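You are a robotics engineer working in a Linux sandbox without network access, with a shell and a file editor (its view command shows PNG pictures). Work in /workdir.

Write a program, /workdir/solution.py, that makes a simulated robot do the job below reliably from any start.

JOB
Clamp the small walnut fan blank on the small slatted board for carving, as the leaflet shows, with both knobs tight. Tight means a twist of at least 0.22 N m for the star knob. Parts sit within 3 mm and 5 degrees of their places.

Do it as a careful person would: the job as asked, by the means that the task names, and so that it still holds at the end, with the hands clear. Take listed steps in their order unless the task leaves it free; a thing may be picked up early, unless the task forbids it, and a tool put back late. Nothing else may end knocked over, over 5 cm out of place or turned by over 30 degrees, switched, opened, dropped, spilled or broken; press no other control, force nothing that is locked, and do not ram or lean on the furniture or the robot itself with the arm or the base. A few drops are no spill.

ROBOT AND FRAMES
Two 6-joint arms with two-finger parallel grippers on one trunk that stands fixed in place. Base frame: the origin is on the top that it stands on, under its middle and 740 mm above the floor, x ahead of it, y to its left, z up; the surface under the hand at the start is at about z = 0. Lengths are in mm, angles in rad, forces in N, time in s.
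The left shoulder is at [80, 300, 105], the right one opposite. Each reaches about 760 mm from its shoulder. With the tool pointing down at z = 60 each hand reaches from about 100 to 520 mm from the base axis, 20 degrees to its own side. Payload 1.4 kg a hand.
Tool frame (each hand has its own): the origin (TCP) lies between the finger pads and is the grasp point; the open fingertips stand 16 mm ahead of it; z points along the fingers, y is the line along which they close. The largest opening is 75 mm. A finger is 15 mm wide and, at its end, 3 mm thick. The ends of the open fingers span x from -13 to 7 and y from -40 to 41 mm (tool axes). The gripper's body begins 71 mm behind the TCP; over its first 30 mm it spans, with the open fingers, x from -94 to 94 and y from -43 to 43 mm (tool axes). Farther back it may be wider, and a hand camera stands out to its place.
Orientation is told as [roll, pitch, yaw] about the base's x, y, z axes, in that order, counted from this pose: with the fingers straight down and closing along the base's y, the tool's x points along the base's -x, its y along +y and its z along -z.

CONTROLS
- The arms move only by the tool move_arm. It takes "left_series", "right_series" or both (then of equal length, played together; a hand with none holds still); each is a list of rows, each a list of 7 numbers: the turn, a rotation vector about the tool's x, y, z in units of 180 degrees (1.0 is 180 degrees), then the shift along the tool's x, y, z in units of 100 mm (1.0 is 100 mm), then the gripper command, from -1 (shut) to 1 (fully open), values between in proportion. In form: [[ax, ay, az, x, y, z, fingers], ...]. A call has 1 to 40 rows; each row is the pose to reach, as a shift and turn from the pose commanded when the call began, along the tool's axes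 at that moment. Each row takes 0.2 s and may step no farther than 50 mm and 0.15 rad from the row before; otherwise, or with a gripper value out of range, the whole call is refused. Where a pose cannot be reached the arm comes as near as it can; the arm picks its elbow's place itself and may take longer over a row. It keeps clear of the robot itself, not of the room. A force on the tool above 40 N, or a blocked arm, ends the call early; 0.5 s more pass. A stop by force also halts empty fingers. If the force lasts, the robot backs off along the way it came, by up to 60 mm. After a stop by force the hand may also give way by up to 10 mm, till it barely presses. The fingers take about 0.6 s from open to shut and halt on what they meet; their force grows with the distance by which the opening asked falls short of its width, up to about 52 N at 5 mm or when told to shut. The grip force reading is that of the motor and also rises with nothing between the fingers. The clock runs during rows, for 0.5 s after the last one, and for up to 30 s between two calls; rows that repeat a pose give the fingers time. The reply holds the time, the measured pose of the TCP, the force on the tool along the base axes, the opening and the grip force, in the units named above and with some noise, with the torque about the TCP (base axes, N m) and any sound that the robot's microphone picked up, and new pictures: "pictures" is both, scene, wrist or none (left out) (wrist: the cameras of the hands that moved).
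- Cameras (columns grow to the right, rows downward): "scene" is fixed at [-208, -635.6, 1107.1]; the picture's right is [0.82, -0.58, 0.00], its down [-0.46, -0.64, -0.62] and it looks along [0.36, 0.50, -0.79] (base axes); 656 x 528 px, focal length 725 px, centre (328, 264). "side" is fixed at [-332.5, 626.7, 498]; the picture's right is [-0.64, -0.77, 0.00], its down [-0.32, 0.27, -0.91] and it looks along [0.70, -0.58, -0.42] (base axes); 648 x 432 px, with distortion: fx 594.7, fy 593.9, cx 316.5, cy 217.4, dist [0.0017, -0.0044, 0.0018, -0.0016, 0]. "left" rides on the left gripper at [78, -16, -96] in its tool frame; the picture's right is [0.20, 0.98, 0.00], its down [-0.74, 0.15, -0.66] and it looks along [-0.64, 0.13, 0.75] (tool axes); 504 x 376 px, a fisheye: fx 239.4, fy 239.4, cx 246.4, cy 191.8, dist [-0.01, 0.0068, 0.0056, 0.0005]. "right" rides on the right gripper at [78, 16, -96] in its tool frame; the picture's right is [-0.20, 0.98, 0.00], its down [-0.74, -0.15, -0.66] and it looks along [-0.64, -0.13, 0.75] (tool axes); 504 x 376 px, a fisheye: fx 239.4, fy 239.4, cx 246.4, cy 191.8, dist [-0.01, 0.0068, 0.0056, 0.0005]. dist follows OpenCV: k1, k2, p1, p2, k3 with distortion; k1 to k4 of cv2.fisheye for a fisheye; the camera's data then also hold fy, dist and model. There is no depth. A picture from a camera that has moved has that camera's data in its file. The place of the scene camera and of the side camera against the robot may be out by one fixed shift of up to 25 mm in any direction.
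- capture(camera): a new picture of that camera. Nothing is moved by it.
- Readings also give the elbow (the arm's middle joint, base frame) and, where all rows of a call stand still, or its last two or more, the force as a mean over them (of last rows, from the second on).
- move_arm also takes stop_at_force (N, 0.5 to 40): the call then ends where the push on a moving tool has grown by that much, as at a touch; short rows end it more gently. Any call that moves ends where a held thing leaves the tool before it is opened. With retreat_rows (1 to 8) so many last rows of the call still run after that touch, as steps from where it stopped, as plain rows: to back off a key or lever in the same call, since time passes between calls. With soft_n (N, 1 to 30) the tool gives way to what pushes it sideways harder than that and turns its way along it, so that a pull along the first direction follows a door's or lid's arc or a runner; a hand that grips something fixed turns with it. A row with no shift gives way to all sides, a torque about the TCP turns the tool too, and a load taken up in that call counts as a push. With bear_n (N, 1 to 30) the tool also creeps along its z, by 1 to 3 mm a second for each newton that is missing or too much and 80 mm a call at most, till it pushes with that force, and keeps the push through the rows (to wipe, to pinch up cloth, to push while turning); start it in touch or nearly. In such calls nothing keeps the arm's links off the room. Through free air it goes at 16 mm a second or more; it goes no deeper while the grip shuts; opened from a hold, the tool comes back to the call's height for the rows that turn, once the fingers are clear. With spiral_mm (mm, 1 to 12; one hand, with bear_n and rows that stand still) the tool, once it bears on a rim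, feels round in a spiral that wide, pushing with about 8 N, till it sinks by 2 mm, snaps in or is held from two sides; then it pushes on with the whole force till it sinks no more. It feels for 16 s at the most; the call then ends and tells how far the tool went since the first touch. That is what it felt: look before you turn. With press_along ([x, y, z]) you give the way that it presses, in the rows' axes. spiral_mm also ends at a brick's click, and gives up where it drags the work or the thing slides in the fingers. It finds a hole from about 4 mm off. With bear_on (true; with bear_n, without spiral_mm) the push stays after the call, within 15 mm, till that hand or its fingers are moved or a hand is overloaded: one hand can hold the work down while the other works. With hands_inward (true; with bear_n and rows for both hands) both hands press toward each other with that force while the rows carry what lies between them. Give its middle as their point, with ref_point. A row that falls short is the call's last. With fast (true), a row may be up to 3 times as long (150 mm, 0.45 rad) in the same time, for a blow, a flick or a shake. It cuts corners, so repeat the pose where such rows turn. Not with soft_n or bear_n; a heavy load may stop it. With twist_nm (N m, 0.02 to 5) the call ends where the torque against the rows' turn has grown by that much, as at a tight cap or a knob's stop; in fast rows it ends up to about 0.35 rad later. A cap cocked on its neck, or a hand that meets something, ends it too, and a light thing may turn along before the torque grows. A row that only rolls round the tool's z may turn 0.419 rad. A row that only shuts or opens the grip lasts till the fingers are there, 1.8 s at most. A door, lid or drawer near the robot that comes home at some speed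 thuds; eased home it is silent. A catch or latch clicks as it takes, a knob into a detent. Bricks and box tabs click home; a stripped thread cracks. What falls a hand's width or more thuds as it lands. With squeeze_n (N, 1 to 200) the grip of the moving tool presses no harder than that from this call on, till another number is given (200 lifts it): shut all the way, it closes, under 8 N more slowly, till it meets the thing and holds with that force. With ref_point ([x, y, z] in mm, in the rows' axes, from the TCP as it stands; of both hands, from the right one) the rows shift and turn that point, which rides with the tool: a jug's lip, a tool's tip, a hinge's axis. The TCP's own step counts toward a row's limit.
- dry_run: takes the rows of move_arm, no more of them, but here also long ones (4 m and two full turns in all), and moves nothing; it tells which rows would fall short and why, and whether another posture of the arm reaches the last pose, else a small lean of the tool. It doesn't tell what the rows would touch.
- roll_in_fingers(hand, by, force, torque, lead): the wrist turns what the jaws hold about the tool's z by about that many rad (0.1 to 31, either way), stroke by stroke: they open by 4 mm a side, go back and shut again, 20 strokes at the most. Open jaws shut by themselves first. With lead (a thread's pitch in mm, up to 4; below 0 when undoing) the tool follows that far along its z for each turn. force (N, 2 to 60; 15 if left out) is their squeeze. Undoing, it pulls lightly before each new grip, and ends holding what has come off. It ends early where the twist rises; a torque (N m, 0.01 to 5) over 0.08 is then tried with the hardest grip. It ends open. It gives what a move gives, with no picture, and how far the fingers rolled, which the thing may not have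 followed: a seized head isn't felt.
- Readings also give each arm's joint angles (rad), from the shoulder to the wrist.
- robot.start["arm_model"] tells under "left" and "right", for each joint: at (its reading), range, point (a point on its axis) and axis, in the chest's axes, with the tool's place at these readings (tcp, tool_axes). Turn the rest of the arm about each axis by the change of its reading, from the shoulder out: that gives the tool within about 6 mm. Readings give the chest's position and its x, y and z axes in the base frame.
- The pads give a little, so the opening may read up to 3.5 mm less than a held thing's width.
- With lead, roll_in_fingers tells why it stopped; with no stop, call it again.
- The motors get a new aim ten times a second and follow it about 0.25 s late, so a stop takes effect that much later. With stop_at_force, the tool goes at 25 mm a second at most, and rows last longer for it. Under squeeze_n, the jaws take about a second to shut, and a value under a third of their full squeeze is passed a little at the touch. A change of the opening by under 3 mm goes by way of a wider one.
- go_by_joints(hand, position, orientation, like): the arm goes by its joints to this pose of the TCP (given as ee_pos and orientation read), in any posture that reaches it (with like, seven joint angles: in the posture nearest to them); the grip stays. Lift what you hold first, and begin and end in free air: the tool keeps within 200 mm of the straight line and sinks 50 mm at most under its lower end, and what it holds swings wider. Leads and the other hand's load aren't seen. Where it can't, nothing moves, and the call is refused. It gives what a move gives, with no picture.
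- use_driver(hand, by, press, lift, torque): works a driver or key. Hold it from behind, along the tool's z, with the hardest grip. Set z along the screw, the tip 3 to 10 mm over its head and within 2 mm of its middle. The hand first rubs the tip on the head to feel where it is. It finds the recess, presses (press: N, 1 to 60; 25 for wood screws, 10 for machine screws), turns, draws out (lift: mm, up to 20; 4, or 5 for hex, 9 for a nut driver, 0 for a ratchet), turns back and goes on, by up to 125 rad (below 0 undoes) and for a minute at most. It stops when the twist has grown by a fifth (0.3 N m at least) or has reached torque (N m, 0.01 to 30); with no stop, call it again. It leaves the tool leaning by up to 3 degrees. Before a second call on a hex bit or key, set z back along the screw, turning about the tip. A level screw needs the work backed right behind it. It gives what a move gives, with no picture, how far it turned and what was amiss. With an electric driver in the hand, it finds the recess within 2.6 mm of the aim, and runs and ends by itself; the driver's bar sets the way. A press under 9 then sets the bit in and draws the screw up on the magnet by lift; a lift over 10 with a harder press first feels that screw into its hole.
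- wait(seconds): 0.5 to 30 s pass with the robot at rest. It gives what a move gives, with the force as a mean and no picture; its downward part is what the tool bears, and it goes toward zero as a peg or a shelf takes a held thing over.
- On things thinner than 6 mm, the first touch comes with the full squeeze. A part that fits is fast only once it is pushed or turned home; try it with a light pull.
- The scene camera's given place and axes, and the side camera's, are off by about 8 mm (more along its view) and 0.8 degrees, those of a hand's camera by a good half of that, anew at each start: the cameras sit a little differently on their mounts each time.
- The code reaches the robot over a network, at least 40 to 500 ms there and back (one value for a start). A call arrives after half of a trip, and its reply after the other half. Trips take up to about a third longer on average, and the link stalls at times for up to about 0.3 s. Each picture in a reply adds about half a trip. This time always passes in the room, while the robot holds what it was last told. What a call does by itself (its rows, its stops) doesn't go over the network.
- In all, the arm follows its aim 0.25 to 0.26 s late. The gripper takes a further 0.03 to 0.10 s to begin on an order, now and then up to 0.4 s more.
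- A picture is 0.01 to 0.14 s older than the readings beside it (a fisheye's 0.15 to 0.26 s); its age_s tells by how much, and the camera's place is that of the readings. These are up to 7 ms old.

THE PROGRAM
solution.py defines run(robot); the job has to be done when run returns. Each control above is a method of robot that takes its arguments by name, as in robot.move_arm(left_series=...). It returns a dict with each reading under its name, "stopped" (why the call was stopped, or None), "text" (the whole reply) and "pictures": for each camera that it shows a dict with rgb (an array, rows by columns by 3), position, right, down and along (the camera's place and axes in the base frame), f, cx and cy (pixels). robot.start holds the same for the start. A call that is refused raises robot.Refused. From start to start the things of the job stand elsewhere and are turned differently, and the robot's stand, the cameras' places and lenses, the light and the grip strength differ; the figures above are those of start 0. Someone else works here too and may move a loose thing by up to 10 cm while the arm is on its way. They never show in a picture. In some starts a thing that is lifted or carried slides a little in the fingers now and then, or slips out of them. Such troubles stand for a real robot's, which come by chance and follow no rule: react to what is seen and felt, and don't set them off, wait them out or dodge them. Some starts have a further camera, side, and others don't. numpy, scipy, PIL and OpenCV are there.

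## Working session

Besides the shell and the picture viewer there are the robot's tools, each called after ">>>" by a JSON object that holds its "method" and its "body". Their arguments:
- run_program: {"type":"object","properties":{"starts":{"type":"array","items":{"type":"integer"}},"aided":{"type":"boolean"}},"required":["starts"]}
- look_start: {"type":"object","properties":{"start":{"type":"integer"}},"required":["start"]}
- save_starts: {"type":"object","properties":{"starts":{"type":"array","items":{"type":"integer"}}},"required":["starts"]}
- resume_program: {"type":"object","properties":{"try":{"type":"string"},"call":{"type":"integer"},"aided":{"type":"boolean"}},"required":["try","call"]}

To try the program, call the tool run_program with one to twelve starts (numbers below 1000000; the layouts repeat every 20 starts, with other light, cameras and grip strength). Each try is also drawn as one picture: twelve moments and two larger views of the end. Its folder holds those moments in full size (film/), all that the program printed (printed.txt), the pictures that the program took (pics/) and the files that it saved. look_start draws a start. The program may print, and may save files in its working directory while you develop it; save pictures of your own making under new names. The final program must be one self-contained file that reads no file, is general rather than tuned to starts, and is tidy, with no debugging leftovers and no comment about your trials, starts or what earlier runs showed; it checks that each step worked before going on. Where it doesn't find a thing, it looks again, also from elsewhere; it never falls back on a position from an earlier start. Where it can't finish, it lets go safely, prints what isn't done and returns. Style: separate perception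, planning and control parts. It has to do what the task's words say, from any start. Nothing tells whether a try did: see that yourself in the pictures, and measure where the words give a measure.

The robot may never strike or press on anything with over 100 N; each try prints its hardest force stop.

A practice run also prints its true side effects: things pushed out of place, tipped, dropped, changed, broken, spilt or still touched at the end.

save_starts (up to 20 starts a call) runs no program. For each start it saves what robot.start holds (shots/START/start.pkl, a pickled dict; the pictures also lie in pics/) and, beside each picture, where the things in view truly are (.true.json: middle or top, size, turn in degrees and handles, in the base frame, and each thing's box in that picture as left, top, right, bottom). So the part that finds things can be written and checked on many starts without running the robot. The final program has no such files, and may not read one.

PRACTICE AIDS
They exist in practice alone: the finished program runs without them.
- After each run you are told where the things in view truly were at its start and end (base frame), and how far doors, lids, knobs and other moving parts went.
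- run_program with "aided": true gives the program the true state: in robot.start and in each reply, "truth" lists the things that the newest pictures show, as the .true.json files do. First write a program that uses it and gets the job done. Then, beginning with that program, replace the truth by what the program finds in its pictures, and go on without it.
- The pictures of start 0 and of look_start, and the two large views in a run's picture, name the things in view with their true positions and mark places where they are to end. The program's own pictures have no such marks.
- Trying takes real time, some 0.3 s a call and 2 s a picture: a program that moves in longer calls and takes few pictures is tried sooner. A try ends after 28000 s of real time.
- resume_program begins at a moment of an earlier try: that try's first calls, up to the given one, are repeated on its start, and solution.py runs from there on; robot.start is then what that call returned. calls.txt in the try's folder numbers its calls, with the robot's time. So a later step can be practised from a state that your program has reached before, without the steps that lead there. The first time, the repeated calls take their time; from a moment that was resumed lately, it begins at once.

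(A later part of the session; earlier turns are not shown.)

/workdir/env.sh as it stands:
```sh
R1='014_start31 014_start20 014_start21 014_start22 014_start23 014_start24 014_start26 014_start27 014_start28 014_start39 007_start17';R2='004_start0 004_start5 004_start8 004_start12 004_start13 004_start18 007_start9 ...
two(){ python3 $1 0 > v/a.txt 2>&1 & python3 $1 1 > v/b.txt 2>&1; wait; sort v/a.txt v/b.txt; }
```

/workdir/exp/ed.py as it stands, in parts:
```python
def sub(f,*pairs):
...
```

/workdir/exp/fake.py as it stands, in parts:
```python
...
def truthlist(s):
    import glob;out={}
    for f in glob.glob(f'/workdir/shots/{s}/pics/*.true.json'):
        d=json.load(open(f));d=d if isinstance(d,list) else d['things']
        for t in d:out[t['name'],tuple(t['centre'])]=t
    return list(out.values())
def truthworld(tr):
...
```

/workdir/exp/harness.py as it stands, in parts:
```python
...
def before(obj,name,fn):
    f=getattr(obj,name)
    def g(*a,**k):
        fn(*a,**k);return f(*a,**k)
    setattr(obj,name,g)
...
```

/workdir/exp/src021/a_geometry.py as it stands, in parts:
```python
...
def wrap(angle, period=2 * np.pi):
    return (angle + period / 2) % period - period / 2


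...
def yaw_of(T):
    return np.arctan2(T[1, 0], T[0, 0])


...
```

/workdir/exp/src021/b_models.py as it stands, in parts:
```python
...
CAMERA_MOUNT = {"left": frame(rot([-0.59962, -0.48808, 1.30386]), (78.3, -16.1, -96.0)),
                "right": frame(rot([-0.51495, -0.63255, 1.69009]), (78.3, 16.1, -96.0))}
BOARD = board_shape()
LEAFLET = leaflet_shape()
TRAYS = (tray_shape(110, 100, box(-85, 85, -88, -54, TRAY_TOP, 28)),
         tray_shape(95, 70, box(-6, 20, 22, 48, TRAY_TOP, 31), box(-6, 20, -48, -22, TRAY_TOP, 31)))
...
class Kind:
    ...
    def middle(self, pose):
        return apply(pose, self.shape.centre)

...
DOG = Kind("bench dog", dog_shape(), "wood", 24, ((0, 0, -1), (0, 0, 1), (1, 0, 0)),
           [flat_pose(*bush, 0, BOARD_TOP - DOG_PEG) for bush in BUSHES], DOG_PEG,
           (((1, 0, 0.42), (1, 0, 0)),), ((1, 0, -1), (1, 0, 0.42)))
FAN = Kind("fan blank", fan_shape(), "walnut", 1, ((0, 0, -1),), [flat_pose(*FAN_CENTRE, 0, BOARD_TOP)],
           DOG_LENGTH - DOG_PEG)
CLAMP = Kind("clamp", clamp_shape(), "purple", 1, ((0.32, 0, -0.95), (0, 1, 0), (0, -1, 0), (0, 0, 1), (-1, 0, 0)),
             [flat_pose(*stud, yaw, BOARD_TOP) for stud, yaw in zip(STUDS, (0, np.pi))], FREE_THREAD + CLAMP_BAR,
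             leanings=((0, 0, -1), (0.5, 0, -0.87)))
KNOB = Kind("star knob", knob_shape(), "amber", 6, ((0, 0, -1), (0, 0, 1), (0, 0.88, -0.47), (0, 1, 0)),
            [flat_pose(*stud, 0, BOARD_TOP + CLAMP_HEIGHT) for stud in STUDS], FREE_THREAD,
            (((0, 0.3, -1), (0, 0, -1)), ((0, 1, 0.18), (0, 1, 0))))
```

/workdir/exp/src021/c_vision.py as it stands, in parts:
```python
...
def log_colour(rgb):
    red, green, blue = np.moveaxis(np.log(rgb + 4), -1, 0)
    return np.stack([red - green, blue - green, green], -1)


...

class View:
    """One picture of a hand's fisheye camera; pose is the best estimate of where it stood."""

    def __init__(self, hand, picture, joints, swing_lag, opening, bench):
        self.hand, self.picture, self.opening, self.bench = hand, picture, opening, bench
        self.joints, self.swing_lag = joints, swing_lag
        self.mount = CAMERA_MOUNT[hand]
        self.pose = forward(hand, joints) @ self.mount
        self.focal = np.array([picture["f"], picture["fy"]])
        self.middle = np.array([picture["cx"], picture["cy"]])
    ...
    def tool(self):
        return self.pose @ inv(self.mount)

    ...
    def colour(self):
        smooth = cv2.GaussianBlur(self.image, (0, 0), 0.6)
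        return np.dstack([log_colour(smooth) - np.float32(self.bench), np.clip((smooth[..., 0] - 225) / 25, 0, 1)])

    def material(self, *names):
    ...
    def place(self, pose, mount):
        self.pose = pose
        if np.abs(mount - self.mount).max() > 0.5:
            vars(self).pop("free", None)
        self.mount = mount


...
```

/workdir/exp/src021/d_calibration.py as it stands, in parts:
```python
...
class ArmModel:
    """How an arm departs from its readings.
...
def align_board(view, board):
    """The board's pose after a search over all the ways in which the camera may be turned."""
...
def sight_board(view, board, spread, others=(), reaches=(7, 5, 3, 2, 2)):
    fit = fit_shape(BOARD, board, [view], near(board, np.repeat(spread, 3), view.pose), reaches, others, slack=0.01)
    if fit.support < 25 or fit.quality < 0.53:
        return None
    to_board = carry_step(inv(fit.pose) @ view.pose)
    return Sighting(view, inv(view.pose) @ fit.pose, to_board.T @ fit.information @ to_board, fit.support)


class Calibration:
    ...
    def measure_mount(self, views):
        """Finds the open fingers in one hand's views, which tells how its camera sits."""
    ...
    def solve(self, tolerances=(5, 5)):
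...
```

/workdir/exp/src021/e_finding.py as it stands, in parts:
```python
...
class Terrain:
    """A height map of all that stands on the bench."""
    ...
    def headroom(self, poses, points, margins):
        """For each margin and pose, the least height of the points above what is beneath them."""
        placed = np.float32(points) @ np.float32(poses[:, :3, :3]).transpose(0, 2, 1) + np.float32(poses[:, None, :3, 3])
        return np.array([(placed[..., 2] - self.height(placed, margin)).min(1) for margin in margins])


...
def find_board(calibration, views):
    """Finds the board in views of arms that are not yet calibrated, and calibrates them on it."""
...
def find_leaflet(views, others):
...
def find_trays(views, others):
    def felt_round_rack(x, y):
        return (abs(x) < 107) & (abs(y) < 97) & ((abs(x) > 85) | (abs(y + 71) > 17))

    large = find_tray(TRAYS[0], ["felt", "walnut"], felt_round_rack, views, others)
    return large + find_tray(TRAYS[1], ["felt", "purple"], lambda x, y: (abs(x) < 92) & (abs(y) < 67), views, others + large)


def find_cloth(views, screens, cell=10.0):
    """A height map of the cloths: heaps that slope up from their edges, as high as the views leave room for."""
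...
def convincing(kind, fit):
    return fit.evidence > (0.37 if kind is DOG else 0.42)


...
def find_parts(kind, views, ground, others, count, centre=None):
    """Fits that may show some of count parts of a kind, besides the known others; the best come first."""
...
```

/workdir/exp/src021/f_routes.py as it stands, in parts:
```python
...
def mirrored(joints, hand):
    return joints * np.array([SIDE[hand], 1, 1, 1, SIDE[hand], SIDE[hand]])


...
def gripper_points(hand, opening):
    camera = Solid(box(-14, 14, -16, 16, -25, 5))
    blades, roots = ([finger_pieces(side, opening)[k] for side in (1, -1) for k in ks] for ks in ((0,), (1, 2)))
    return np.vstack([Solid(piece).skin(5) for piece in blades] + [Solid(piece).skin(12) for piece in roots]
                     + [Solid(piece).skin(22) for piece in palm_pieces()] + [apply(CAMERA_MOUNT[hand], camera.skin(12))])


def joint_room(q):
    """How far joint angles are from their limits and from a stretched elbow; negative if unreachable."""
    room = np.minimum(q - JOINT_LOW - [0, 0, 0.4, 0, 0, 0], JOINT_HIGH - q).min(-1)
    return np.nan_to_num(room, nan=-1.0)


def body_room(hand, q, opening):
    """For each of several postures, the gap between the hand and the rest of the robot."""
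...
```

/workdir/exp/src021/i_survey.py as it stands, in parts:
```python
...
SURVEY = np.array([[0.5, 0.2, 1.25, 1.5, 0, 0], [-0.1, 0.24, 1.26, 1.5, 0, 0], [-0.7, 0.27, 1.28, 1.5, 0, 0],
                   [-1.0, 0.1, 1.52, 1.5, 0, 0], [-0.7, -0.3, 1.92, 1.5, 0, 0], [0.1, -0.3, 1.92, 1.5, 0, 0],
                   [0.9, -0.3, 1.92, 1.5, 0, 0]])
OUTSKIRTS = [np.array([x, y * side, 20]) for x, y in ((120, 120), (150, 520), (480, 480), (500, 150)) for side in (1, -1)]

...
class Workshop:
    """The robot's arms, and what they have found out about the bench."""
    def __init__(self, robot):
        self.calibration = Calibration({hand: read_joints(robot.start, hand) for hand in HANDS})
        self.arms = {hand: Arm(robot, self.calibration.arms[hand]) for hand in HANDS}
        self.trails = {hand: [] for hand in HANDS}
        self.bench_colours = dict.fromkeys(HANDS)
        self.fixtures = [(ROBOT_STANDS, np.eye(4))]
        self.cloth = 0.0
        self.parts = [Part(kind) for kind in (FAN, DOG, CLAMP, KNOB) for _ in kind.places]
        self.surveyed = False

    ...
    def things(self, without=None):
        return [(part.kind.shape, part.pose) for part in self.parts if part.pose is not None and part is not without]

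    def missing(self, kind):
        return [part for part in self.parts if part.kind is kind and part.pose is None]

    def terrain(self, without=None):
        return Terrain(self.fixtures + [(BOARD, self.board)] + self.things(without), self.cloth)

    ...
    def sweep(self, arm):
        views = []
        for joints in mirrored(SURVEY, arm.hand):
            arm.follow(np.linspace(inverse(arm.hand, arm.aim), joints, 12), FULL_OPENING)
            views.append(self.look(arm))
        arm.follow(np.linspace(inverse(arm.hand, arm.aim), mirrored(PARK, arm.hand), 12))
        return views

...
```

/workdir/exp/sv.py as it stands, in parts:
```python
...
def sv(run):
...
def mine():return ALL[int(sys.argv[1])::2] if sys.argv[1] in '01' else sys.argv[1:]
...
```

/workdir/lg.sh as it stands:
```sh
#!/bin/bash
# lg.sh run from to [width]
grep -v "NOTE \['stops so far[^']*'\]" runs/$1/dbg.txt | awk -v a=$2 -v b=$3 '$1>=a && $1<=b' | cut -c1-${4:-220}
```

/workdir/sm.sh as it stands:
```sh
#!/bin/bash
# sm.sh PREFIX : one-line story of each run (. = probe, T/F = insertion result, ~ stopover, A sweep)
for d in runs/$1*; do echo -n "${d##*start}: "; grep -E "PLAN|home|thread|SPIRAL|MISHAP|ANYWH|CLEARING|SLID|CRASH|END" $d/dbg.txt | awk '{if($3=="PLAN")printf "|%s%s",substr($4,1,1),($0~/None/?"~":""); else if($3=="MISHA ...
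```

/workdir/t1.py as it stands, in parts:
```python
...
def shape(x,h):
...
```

```bash
cd /workdir && cat src/j_handling.py src/k_job.py
```

```text
from i_survey import *

# =============================================================================
# The job: handling one part
# =============================================================================

SNUG_TWIST, TIGHT_TWIST = 0.2, 0.5
# Offsets at which a hole is tried: along the pads, where a held part's place is least sure, and across them.
PROBES = ((0, 0), (2, 0), (-2, 0), (0, 2), (0, -2), (4, 0), (-4, 0))


class Handling:
    """One arm at work on one part. held is the part's pose in the tool's frame while it is gripped."""

    def __init__(self, shop, hand, part, grasp):
        self.shop, self.arm, self.part, self.kind, self.grasp = shop, shop.use(hand), part, part.kind, grasp
        self.held = self.gripped = self.origin = None
        self.suspicion = 1.0

    @property
    def gripping(self):
        return self.held is not None and -5 < self.arm.opening - self.grasp.width < 3

    def tool_for(self, pose, height=0.0):
        return shifted(pose @ inv(self.held), EZ * height)

    def height_over(self, pose):
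        return (self.arm.tool @ self.held - pose)[2, 3]

    def check_grip(self):
        self.part.pose = self.arm.tool @ self.held
        if not self.gripping:
            raise Mishap(f"the {self.kind.name} is not between the fingers as it should be")

    def sight(self, pose, views, spread):
        """The part's pose as the hand sees it from close by."""
        fit = refine_part(self.kind, pose, views, self.shop.things(self.part), spread)
        if fit.quality < (0.36 if self.kind is DOG else 0.48) and not self.part.failed_picks:
            raise Mishap(f"the {self.kind.name} is not where it was")
        self.part.pose = fit.pose
        return fit.pose

    def grip(self, pose, opening):
        shop, arm = self.shop, self.arm
        shop.travel(arm, arm.model.joints(hovering(self.kind, pose, pose @ self.grasp.tool)), shop.terrain(), opening)
        above = shop.look(arm)
        if self.part.place is not None:
            shop.anchor(arm, above)
        pose = self.sight(pose, [above], (4, 4, 0.7, 0.01, 0.01, 0.1))
        for height in (22, 7, 0, 0, 0):
            too_high = arm.steer(shifted(pose @ self.grasp.tool, EZ * height))[2]
            if height == 0 and too_high < 2.5:
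                break
        if too_high > 5:
            raise Mishap(f"the fingers met something beside the {self.kind.name}")
        beside = shop.look(arm)
        pose = self.sight(pose, [above, beside], (2, 2, 1, 0.02, 0.02, 0.05))
        # The closing pads centre the part and square it up; the rest of its offset stays.
        offset = pose_step(inv(beside.tool) @ pose @ self.grasp.tool) * [1, 0, 1, 0, 1, 0]
        self.held = self.gripped = step_pose(offset) @ inv(self.grasp.tool)
        arm.set_opening(0)
        self.check_grip()

    def pick(self, pose, opening):
        try:
            self.grip(pose, opening)
            self.origin = self.part.pose
            self.arm.move_to(self.tool_for(self.origin, HOVER), 10)
            self.check_grip()
        except Mishap:
            self.part.failed_picks += (pose @ self.grasp.tool,)
            raise
        self.part.failed_picks = ()

    def carry(self, pose):
        goal = self.arm.model.joints(self.tool_for(pose, HOVER))
        self.shop.travel(self.arm, goal, self.shop.terrain(self.part), load=apply(self.held, self.kind.shape.edges[::3, :3]))

    def review(self, over_board, hanging=True):
        """Looks how the part sits in the fingers."""
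        view = self.shop.look(self.arm)
        self.check_grip()
        if over_board:
            self.shop.anchor(self.arm, view)
        fit, slid = find_in_hand(self.kind, view, self.gripped, self.suspicion * hanging)
        if fit.quality > 0.3:
            self.held = inv(view.tool) @ fit.pose
            self.gripped = self.held if slid else self.gripped

    def release(self):
        """Opens the fingers and draws the hand straight up."""
        arm = self.arm
        self.part.pose, self.held = arm.tool @ self.held, None
        arm.set_opening(opening_for(self.grasp.width, RELEASE_GAP))
        arm.rise(HOVER)

    def set_down(self, pose):
        self.carry(pose)
        self.review(False)
        for height in (14, 6, -1):
            self.arm.steer(self.tool_for(pose, height), 6)
        self.check_grip()
        self.release()

    def close_in(self, goal):
        """Brings the part to just above the point where it meets the board's fittings."""
        arm, entry = self.arm, self.kind.entry
        for _ in range(3):
            arm.move_to(self.tool_for(goal, entry + 14))
            arm.steer(self.tool_for(goal, entry + 8))
            if np.linalg.norm(arm.steer(self.tool_for(goal, entry + 2.5))[:2]) < 0.9:
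                break

    def line_up(self, goal):
        self.arm.steer(self.tool_for(goal, self.kind.entry + 14))
        self.review(True)
        self.close_in(goal)

    def slip_on(self, goal):
        """Lowers the part with a light push, and tells whether it is down.

        Where it comes to rest on a rim, it is lifted and tried a little to the side.
        """
        arm, entry = self.arm, self.kind.entry
        self.line_up(goal)
        closing = unit(arm.tool[:3, 1] * [1, 1, 0])
        for along, across in PROBES:
            target = shifted(goal, along * np.cross(closing, EZ) + across * closing)
            if along or across:
                self.close_in(target)
            arm.move_to(self.tool_for(target, entry - 13), 3)
            if np.linalg.norm((arm.tool @ self.held - goal)[:2, 3]) > 10:
                break
            if self.height_over(goal) < entry - 3:
                arm.move_to(self.tool_for(target, -8), 4)
            self.check_grip()
            if self.height_over(goal) < entry - 7:
                return True
        return False

    def slip_in_fan(self, goal):
        """Takes the blank past the dogs' tops on the fence's side, then down along the dogs, and centres it.

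        If an end catches on the fence, the blank is rocked along the dogs until that end comes off.
        """
        arm = self.arm
        self.line_up(goal @ flat_pose(0, -2, 0))
        for forth, height in ((-2, 15), (4, 14), (3, 4), (1, -7)):
            arm.move_to(self.tool_for(goal @ flat_pose(0, forth, 0, height)), 3)
        for aside, turn, height in ((0, 0, 8), (0, 0.05, 6), (0, -0.05, 6), (5, 0, 6), (-5, 0, 6), (0, 0, -7)):
            if self.height_over(goal) > (4 if height < 0 else 8):
                arm.move_to(self.tool_for(goal @ flat_pose(aside, 4, turn, height)), 3)
        self.check_grip()
        if self.height_over(goal) > 4:
            return False
        for _ in range(3):
            arm.ease()
            self.review(True, hanging=False)
            if abs(apply(inv(goal) @ arm.tool @ self.held, FAN.shape.centre)[0]) < 1.2:
                break
            for height in (7, 1.5, 7, -3):
                arm.steer(self.tool_for(goal, height), 4)
        return self.height_over(goal) < 4

    def turn_about(self, axis, tool, start, end):
        """Swings a tool pose, given in the frame `axis`, about that frame's z."""
        turns = np.linspace(start, end, int(abs(end - start) / 0.135) + 2)[1:]
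        self.arm.play([self.arm.aim_for(axis @ flat_pose(0, 0, turn) @ tool) for turn in turns])

    def start_thread(self, goal, span):
        """Turns the knob on to the stud's end, and tells by a light pull whether the thread has taken."""
        self.line_up(goal)
        pressed = shifted(goal, EZ * (self.kind.entry - 5))
        self.arm.move_to(self.tool_for(pressed), 3)
        self.turn_about(pressed, inv(self.held), 0, -span)
        turned = goal @ flat_pose(0, 0, -span)
        height = self.height_over(goal)
        self.arm.move_to(self.tool_for(turned, height + 6), 3)
        self.check_grip()
        if self.height_over(goal) < height + 2.5:
            self.arm.move_to(self.tool_for(turned, height), 3)
            return True
        return False

    def fit(self, goal):
        """Takes the part to its place on the board and lets it go there."""
        attempt = self.slip_in_fan if self.kind is FAN else self.slip_on
        if self.kind is KNOB:
            last, first = widest_stroke(self.arm.model, self.shop.terrain(self.part), goal, self.grasp.tool)
            goal, attempt = goal @ flat_pose(0, 0, first), partial(self.start_thread, span=first - last)
        place = inv(self.shop.board) @ goal
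        for self.suspicion in (1.0, 1.5, 2.5):
            self.carry(self.shop.board @ place)
            self.review(True)
            if attempt(self.shop.board @ place):
                self.arm.ease()
                return self.release()
            self.arm.rise(HOVER - self.height_over(goal))
        raise Mishap(f"the {self.kind.name} does not go into its place")

    def wind(self, seat, start, end):
        """Turns the gripped knob in short steps until it is tight, or else to the stroke's end; returns its turn."""
        turn, twist = start, 0.0
        while turn > end + 0.01 and not self.part.tight:
            step = min(np.radians(8 if twist > SNUG_TWIST else 24), turn - end)
            self.turn_about(shifted(seat, -1.5 * EZ), self.grasp.tool, turn, turn - step)
            turn, twist = turn - step, self.arm.twist
            if twist > TIGHT_TWIST:
                self.arm.rest()
                self.part.tight = self.arm.twist > TIGHT_TWIST - 0.05
        return turn

    def tighten(self, seat, stroke):
        """Screws a started knob down, stroke by stroke, until it takes the twist."""
        arm, first = self.arm, stroke.last + stroke.span
        heading = yaw_of(inv(seat) @ self.part.pose)
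        start = first - (first - heading) % LOBE
        self.grip(self.part.pose @ flat_pose(0, 0, start - heading), STROKE_OPENING)
        arm.lead, to_go = np.zeros(6), 2 * np.pi * (FREE_THREAD / THREAD_PITCH + 1.5)
        while True:
            to_go -= start - self.wind(seat, start, stroke.last)
            if self.part.tight or to_go < 0:
                break
            arm.set_opening(STROKE_OPENING)
            self.turn_about(seat, self.grasp.tool, stroke.last, start := first)
            arm.set_opening(0)
            self.check_grip()
        self.release()
        self.part.pose[:3, 3] = (self.shop.board @ KNOB.places[self.part.place])[:3, 3]
        if not self.part.tight:
            raise Mishap("the star knob turns without getting tight")

    def back_out(self):
        """Ends the work after a mishap, with the hand empty and clear of things."""
        if self.gripping and self.origin is not None:
            origin, self.origin = self.origin, None
            try:
                self.arm.rise(min(HOVER, STUD_TOP + 10 - self.lowest_point()))
                self.set_down(origin)
            except Mishap:
                self.lower_until_touch()
        if self.held is not None:
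            self.release()
        self.arm.rise_clear(self.shop.terrain())

    def lowest_point(self):
        return apply(self.arm.tool @ self.held, self.kind.shape.vertices)[:, 2].min()

    def lower_until_touch(self):
        if self.gripping:
            pose = self.arm.tool @ self.held
            gap = self.shop.terrain(self.part).headroom(pose[None], self.kind.shape.edges[:, :3], (0,))[0, 0]
            self.arm.glide(shifted(self.arm.aim, -EZ * max(gap, 0)), 6, may_stop=True)
from j_handling import *

# =============================================================================
# The job: its steps in the leaflet's order
# =============================================================================

STEPS = (DOG, FAN, CLAMP, KNOB)
MOST_MISHAPS, MOST_ROUNDS = 12, 60


class Job:
    def __init__(self, robot):
        self.shop = Workshop(robot)
        self.handling, self.unsure = None, []

    def open_places(self, kind):
        return [k for k in range(len(kind.places))
                if not any(part.kind is kind and part.place == k for part in self.shop.parts)]

    def sits_well(self, part, views):
        """Measures a fitted part, and tells whether it is in its place."""
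        kind, place = part.kind, self.shop.board @ part.kind.places[part.place]
        spread = (2, 2, 0.7, 0.01, 0.01, 0.1) if len(views) == 1 else (3, 3, 3, 0.05, 0.05, 0.1)
        fit = refine_part(kind, part.pose, views, self.shop.things(part), spread)
        if fit.quality < 0.4 or not in_place(kind, fit.pose, place, FREE_THREAD if kind is KNOB and not part.tight else 0):
            return False
        part.pose = fit.pose
        return True

    def confirm(self, part, arm):
        """Checks the part that the hand has just let go of on the board."""
        view = self.shop.look(arm)
        self.shop.anchor(arm, view)
        if not self.sits_well(part, [view]) and not self.sits_well(part, self.shop.board_views(part.centre)):
            part.place, part.tight = None, False
            raise Mishap(f"the {part.kind.name} does not sit in its place")

    def locate(self, part):
        """Finds a part whose pose is in doubt; it may turn out to be in a place of its kind."""
        shop, kind = self.shop, part.kind
        if part.place is not None and self.sits_well(part, shop.board_views(part.centre)):
            return
        part.place, part.tight = None, False
        shop.search(part)
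        for found, k in itertools.product(shop.parts, self.open_places(kind)):
            if (found.kind is kind and found.pose is not None
                    and in_place(kind, found.pose, shop.board @ kind.places[k], FREE_THREAD if kind is KNOB else 0)):
                found.place = k

    def clearing_for(self, part):
        """A loose part that hems this one in, and the transfer that takes it away; None if there is none."""
        shop = self.shop
        gaps = {other: other.kind.shape.distance(apply(inv(other.pose), part.centre)) for other in shop.parts
                if other is not part and other.place is None and other.pose is not None}
        for other in sorted((other for other in gaps if gaps[other] < FINGER_ROOM), key=gaps.get):
            if transfer := plan_clearing(shop.calibration.arms, shop.terrain(other), other.kind, other.pose, part.centre):
                return other, transfer
        return None

    def move_part(self, kind):
        """Fits one part of a kind, or else sets a part down elsewhere so that one can be fitted later."""
        shop, places = self.shop, self.open_places(kind)
        loose = [part for part in shop.parts if part.kind is kind and part.place is None]
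        if all(part.pose is None for part in loose):
            return self.locate(loose[0])
        goals = [shop.board @ kind.places[k] for k in places]
        part, transfer = plan_transfer({
            part: TransferPlanner(shop.calibration.arms, shop.terrain(part), kind, part.pose, goals, part.failed_picks)
            for part in loose if part.pose is not None})
        if np.isinf(transfer.cost) or transfer.cramped >= (1 if part.failed_picks else 2):
            part, transfer = self.clearing_for(part) or (part, transfer)
        self.unsure = [part]
        if np.isinf(transfer.cost):
            raise Mishap(f"no way to get hold of the {kind.name}")
        self.handling = Handling(shop, transfer.hand, part, transfer.grasp)
        self.handling.pick(transfer.start, transfer.opening)
        if transfer.goal is None:
            self.handling.set_down(transfer.end)
            return
        self.handling.fit(transfer.end)
        part.place = places[transfer.goal]
        self.confirm(part, self.handling.arm)
        self.unsure = []

    def tighten(self, knob):
        shop = self.shop
        seat = shifted(shop.board @ KNOB.places[knob.place], EZ * FREE_THREAD / 2)
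        stroke = plan_stroke(shop.calibration.arms, shop.terrain(knob), seat)
        self.unsure = [knob]
        if stroke.span == 0:
            raise Mishap("no room to turn the star knob")
        self.handling = Handling(shop, stroke.hand, knob, stroke.grasp)
        self.handling.tighten(seat, stroke)
        self.confirm(knob, self.handling.arm)
        self.unsure = []

    def inspect(self):
        """Looks over all that has been fitted."""
        shop = self.shop
        views = shop.board_views(apply(shop.board, EZ * BOARD_TOP), (240, 280, 340))
        for part in shop.parts:
            if part.place is not None and not self.sits_well(part, views):
                self.locate(part)

    def undone(self):
        parts = self.shop.parts
        return ([f"{part.kind.name} not fitted" for part in parts if part.place is None]
                + ["star knob not tight" for part in parts if part.kind is KNOB and not part.tight])

    def free_hand(self):
        handling, self.handling = self.handling, None
        if handling:
            handling.back_out()

    def advance(self):
        """Does the next thing that needs doing, and tells whether the job is finished."""
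        shop = self.shop
        self.free_hand()
        started = [part for part in shop.parts if part.kind is KNOB and part.place is not None and not part.tight]
        kind = next((kind for kind in STEPS if self.open_places(kind)), None)
        if not shop.surveyed:
            shop.survey()
            self.unsure = [part for part in shop.parts if part.pose is None]
        elif self.unsure:
            self.locate(self.unsure.pop())
        elif started and kind in (KNOB, None):
            self.tighten(started[0])
        elif kind:
            self.move_part(kind)
            if kind is CLAMP and not self.open_places(CLAMP):
                self.inspect()
        else:
            self.inspect()
            return not self.undone()
        return False

    def work(self):
        mishaps = 0
        for _ in range(MOST_ROUNDS):
            try:
                if mishaps == MOST_MISHAPS or self.advance():
                    break
            except Mishap as mishap:
                mishaps += 1
                print(f"Setback: {mishap}")

    def withdraw(self):
        for action in (self.free_hand, *(partial(self.shop.park, arm) for arm in self.shop.arms.values())):
            try:
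                action()
            except Mishap as mishap:
                print(f"Setback while withdrawing: {mishap}")


def run(robot):
    job = Job(robot)
    job.work()
    job.withdraw()
    undone = job.undone()
    print(f"Not done: {'; '.join(undone)}." if undone else "The blank is clamped and both knobs are tight.")
```

```bash
cd /workdir && . ./env.sh; cat > t53.py <<'E'
import sys;sys.path[:0]=['exp']
from sv import *
W=[Terrain(truthworld(truthlist(s))[1]) for s in range(20)]
for off in ([0,0,0,0,0,0],[.15,-.05,0,0,0,.5],[.15,-.05,0,0,0,-.5],[.25,-.1,0,0,0,.4],[.25,-.1,0,0,0,-.4],[-.1,-.1,.05,0,0,-.4],[-.1,-.1,.05,0,0,.4]):
  for h in HANDS:
    Q=mirrored(np.vstack([PARK,SURVEY+off,PARK]),h);R=np.vstack([np.linspace(a,b,12) for a,b in zip(Q,Q[1:])])
    T=ArmModel(h).tool(R)
    print(off,h,'body %.0f'%body_room(h,R,75).min(),'room %.2f'%joint_room(R).min(),'head',np.min([w.headroom(T,gripper_points(h,75),(4,24,40)).min(1) for w in W],0))
E
python3 t53.py
```

```text
[0, 0, 0, 0, 0, 0] left body 35 room 0.03 head [96.42 79.38 79.11]
[0, 0, 0, 0, 0, 0] right body 35 room 0.03 head [107.67  90.38  85.54]
[0.15, -0.05, 0, 0, 0, 0.5] left body 50 room 0.03 head [108.1   91.02  84.96]
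[0.15, -0.05, 0, 0, 0, 0.5] right body 50 room 0.03 head [100.23  99.25  97.24]
[0.15, -0.05, 0, 0, 0, -0.5] left body 77 room 0.03 head [87.35 87.23 86.98]
[0.15, -0.05, 0, 0, 0, -0.5] right body 77 room 0.03 head [97.54 90.61 86.98]
[0.25, -0.1, 0, 0, 0, 0.4] left body 42 room 0.03 head [104.9   97.82  92.87]
[0.25, -0.1, 0, 0, 0, 0.4] right body 42 room 0.03 head [122.26 109.38 107.48]
[0.25, -0.1, 0, 0, 0, -0.4] left body 70 room 0.03 head [94.3  93.8  93.68]
[0.25, -0.1, 0, 0, 0, -0.4] right body 70 room 0.03 head [108.21 103.43  97.38]
[-0.1, -0.1, 0.05, 0, 0, -0.4] left body 65 room 0.03 head [94.54 81.97 81.74]
[-0.1, -0.1, 0.05, 0, 0, -0.4] right body 65 room 0.03 head [109.38  98.08  94.17]
[-0.1, -0.1, 0.05, 0, 0, 0.4] left body 36 room 0.03 head [112.3   84.47  82.29]
[-0.1, -0.1, 0.05, 0, 0, 0.4] right body 36 room 0.03 head [121.1  100.12  96.92]
```

```bash
cd /workdir && . ./env.sh; PYTHONPATH=exp python3 - <<'E'
from ed import sub
sub('src/c_vision.py','''class View:
''','''def local_tint(colour, usable):
    """How the light's colour varies across a picture, judged by the pale wood round each pixel."""
    red, blue, bright = np.moveaxis(colour, -1, 0)
    wood = usable * (abs(red + blue) < 0.09) * (abs(red - blue) < 0.25) * (bright > -0.9)
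    small = cv2.resize(np.dstack([red * wood, blue * wood, wood]), None, fx=1 / 8, fy=1 / 8, interpolation=cv2.INTER_AREA)
    around = cv2.resize(cv2.GaussianBlur(small, (0, 0), 5), wood.shape[::-1])
    return around[..., :2] / (around[..., 2:] + 0.01)


class View:
''','''        return np.dstack([log_colour(smooth) - np.float32(self.bench), np.clip((smooth[..., 0] - 225) / 25, 0, 1)])
''','''        colour, glare = log_colour(smooth) - np.float32(self.bench), np.clip((smooth[..., 0] - 225) / 25, 0, 1)
        colour[..., :2] -= local_tint(colour, self.free * (1 - glare))
        return np.dstack([colour, glare])
''')
sub('src/i_survey.py','''OUTSKIRTS =''','''# What is added to them in turn, so that each sweep looks from other places than the one before.
SURVEY_SHIFTS = np.array([[0, 0, 0, 0, 0, 0], [0.25, -0.1, 0, 0, 0, -0.4], [0.15, -0.05, 0, 0, 0, 0.5]])
OUTSKIRTS =''','''        self.bench_colours =''' if 0 else '''        self.bench_colours = dict''','''        self.sweeps = {hand: itertools.cycle(mirrored(SURVEY + SURVEY_SHIFTS[:, None], hand)) for hand in HANDS}
        self.bench_colours = dict''','''        for joints in mirrored(SURVEY, arm.hand):''','''        for joints in next(self.sweeps[arm.hand]):''')
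E
cat > t54.py <<'E'
"whole survey offline on all cached runs; prints only what is amiss + figures to v/s54_*.pkl"
import sys;sys.path[:0]=['exp']
from sv import *
import c_vision
tag=os.environ.get('TAG','new')
if tag=='old':c_vision.local_tint=lambda c,u:0
out={}
for r in mine():
    st,S=sv(r);w=Workshop(types.SimpleNamespace(start=st));C=w.calibration;sw=S[:14];tr=truthlist(int(r.split('start')[1])%20);B,fix,parts=truthworld(tr);bad=[];o=out[r]={}
    for v in S:v.place(v.pose,CAMERA_MOUNT[v.hand])
    for h in HANDS:C.measure_mount([v for v in sw if v.hand==h])
    if not find_board(C,[C.place(v) for v in sw]):print(r,'NO BOARD');continue
    for v in S[14:]:
        if g:=sight_board(C.place(v),align_board(v,C.board),(10,.04)):C.sightings.append(g);C.solve((30,10))
    C.solve();[C.place(v) for v in S];o['n']=len(C.sightings);o['sup']=sum(s.support for s in C.sightings)
    w.fixtures+=find_leaflet(S,[(BOARD,w.board)]);w.cloth=find_cloth(S,w.fixtures);w.fixtures+=find_trays(S,w.fixtures+[(BOARD,w.board)]);o['cloth']=(w.cloth>0).sum()*4/100
    for sh,P in fix[1:]:
        n={id(BOARD):'B',id(LEAFLET):'L',id(TRAYS[0]):'T0',id(TRAYS[1]):'T1'}[id(sh)];Q=[q for s,q in w.fixtures+[(BOARD,w.board)] if s is sh]
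        e=np.r_[(Q[0]-P)[:2,3],np.degrees(wrap(yaw_of(Q[0])-yaw_of(P)))].round() if Q else np.array([999])
        if abs(e).max()>(12 if n=='L' else 6):bad.append(f'{n}{e}')
    for kind in (FAN,CLAMP,KNOB,DOG):
        fits=find_parts(kind,S,w.terrain(),w.things(),len(kind.places));good=[f for f in fits if convincing(kind,f)][:len(kind.places)]
        for p,f in zip(w.missing(kind),good):p.pose=f.pose
        T=[np.array(t['centre']) for t in tr if KINDS.get(t['name']) is kind]
        ev=[max([f.evidence for f in fits if np.linalg.norm(kind.middle(f.pose)-c)<9]+[0]) for c in T];o[kind.name]=ev
        bad+=[f'miss {kind.name}{c.round()}{e:.2f}' for c,e in zip(T,ev) if not any(np.linalg.norm(kind.middle(f.pose)-c)<9 for f in good)]
        bad+=[f'FALSE {kind.name}{kind.middle(f.pose).round()}{f.evidence:.2f}' for f in good if not any(np.linalg.norm(kind.middle(f.pose)-c)<9 for c in T)]
    if bad:print(r,*bad,flush=True)
pickle.dump(out,open(f'v/s54_{tag}{sys.argv[1]}.pkl','wb'))
E
time python3 t54.py 021_start111; (two t54.py > v/new54.txt; TAG=old two t54.py > v/old54.txt) ; cat v/new54.txt; echo; cat v/old54.txt
```

```text
Still running in the background as job /tmp/bash_jobs.1000/237d3e709fd9 (pid 8596).
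real	0m43.768s
user	0m40.676s
sys	0m0.358s
```

```bash
cd /workdir && ./sm.sh 021; grep -n "MISHAP" runs/021_start{123,112,120}/dbg.txt | cut -c1-200
```

```text
102: AA|b.T|b.T|b.T|f<slid264>.T|c.T|c.T|s.T|s.T END[]
108: |b.T|b.T|b~|b.T|f.T|c.T|c~|c.T|s.T|s.T END[]
111:  M48(sight) M94(sight) M140(sight) M186(sight) M232(sight) M278(sight) M324(sight) M370(sight) M416(sight) M462(sight) M508(sight) M554(sight) END['fan
112: |b.T|b.T|b~ CLEARING('fan|b.T|f M204(was)|f.T M278(place)|f.F.T|c.T|c~|c...T|s.T|s~|s.T END[]
113: AA|b.T|b.T|b.T|f.T|c.T|c.T|s.T|s.T END[]
119: |b.T|b.T|b~|b.T|f.T|c.T|c~|c.T|s.T|s.T END[]
120: |b.T|b.T|b.T|f.T|c.T|c~ M240(was)|c~|c~|c.T|s.T|s.T END[]
123: |b.T|b.T|b.T|f.T|c.T|c~|c~|c M302(short)|c M325(short)AA|c~|c.T|s.T|s.T END[]
runs/021_start123/dbg.txt:159:302 t493 MISHAP the right arm fell short
runs/021_start123/dbg.txt:172:325 t546 MISHAP the right arm fell short
runs/021_start112/dbg.txt:90:204 t353 MISHAP the fan blank is not where it was
runs/021_start112/dbg.txt:144:278 t465 MISHAP the fan blank does not sit in its place
runs/021_start120/dbg.txt:131:240 t371 MISHAP the clamp is not where it was
```

```bash
cd /workdir && ./lg.sh 021_start123 225 335 260 | grep -v " steer\| travel" | head -70
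```

```text
229 t343    anchor True [0.2 -0.0 -0.3]
229 t343   check clamp 1 q0.57/37 moved [0.4 -0.1 -0.2] [327.0 -176.9 45.4] T0 y89 err[-0.0 0.1 1.4] T0 y90
229 t343    inplace True [1.4 0.1 1.5] [0.0 -0.5 -0.3]
230 t344 PLAN clamp right goal None cost22.1 g [-8.0 -9.0 28.0] [0.0 1.0 0.0] w 12 34.0 from [458.0 -358.5 10.7] T90 y-72 to [190.0 -140.0 10.8] T89 y119
233 t358   sight clamp 1 q0.71/49 moved [-0.4 -0.7 -0.3] [457.6 -359.2 10.4] T90 y-72 err[0.6 -1.2 -0.6] T90 y-72
238 t362   sight clamp 2 q0.73/100 moved [-0.5 -0.4 -0.8] [457.2 -359.6 9.6] T93 y-72 err[0.2 -1.6 -1.4] T90 y-72
239 t363   gripped F[0.8 -0.8 0.2] w11.6
244 t374   inhand q0.53/26 [1.3 -0.5 -1.5 -0.1 1.0 -0.3] [190.9 -142.1 49.5] T90 y120 err[0.9 0.9 -0.5] T90 y120 
263 t404   finds clamp [190.6 -139.9 10.7] e0.59 [190.0 -141.4 10.8] T90
263 t404 FOUND clamp [190.0 -141.4 10.8] T90 y120 err[0.0 -0.4 -0.2] T90 y120
263 t404    inplace False [179.4 -137.1 -33.1] [-29.6 110.4 -110.4]
263 t404    inplace False [215.0 -0.1 1.5] [0.7 0.1 179.7]
263 t404 PLAN clamp right goal None cost16.4 g [17.5 -7.8 28.0] [-0.5 0.9 0.0] w 12 34.0 from [190.0 -141.4 10.8] T90 y120 to [190.0 -70.0 40.7] T89 y0
266 t424   sight clamp 1 q0.80/56 moved [1.3 -1.1 -0.1] [191.3 -142.4 10.6] T90 y119 err[1.3 -1.4 -0.4] T90 y120
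271 t428   sight clamp 2 q0.81/116 moved [0.1 0.9 0.9] [191.4 -141.6 11.5] T93 y119 err[1.4 -0.6 0.5] T90 y120
272 t430   gripped F[-0.7 0.1 1.6] w11.2
276 t437   inhand q0.51/27 [-0.5 -0.2 0.3 -0.4 0.8 0.1] [190.8 -70.7 77.1] T89 y84 err[-1.2 1.3 1.1] T90 y99 
295 t468   finds clamp [190.6 -67.7 42.2] e0.48 [191.1 -68.6 40.7] T90
295 t468 FOUND clamp [191.1 -68.6 40.7] T90 y70 err[0.1 -0.6 -0.3] T90 y-162
295 t468    inplace False [106.6 -135.9 -3.2] [69.6 -69.1 69.6]
295 t468    inplace False [215.0 -0.1 1.5] [0.7 0.1 179.7]
295 t468 PLAN clamp right goal 0 cost6.6 g [-6.1 0.0 33.8] [-0.8 0.0 -0.6] w 22 44.0 from [191.1 -68.6 40.7] T90 y70 to [327.0 38.1 43.8] T0 y-89
299 t488   sight clamp 1 q0.61/37 moved [0.5 0.9 -0.0] [191.6 -67.6 40.7] T89 y-8 err[0.6 0.4 -0.3] T90 y-162
300 t491   NOTE ['the right forearm leant on something, up to 4 N']
301 t492   NOTE ['the right forearm leant on something, up to 8 N']
302 t493 MISHAP the right arm fell short
303 t496   NOTE ['the right forearm leant on something, up to 9 N']
317 t517   finds clamp [191.6 -67.6 40.7] e0.45 [191.1 -68.4 40.7] T90
317 t517 FOUND clamp [191.1 -68.4 40.7] T90 y-176 err[0.1 -0.4 -0.3] T90 y-162
317 t517    inplace False [106.4 -136.0 -3.2] [69.3 -69.3 69.3]
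317 t517    inplace False [215.0 -0.1 1.5] [0.7 0.1 179.7]
317 t517 PLAN clamp right goal 0 cost11.0 g [-6.1 0.0 33.8] [-0.8 0.0 -0.6] w 22 44.0 from [191.1 -68.4 40.7] T90 y-176 to [327.0 38.1 43.8] T0 y-89
321 t541   sight clamp 1 q0.61/37 moved [0.6 0.8 -0.1] [191.7 -67.5 40.6] T89 y-82 err[0.7 0.5 -0.4] T90 y-162
323 t544   NOTE ['the right forearm leant on something, up to 9 N']
324 t545   NOTE ['the right forearm leant on something, up to 12 N']
325 t546 MISHAP the right arm fell short
326 t548   NOTE ['the right forearm leant on something, up to 8 N']
```

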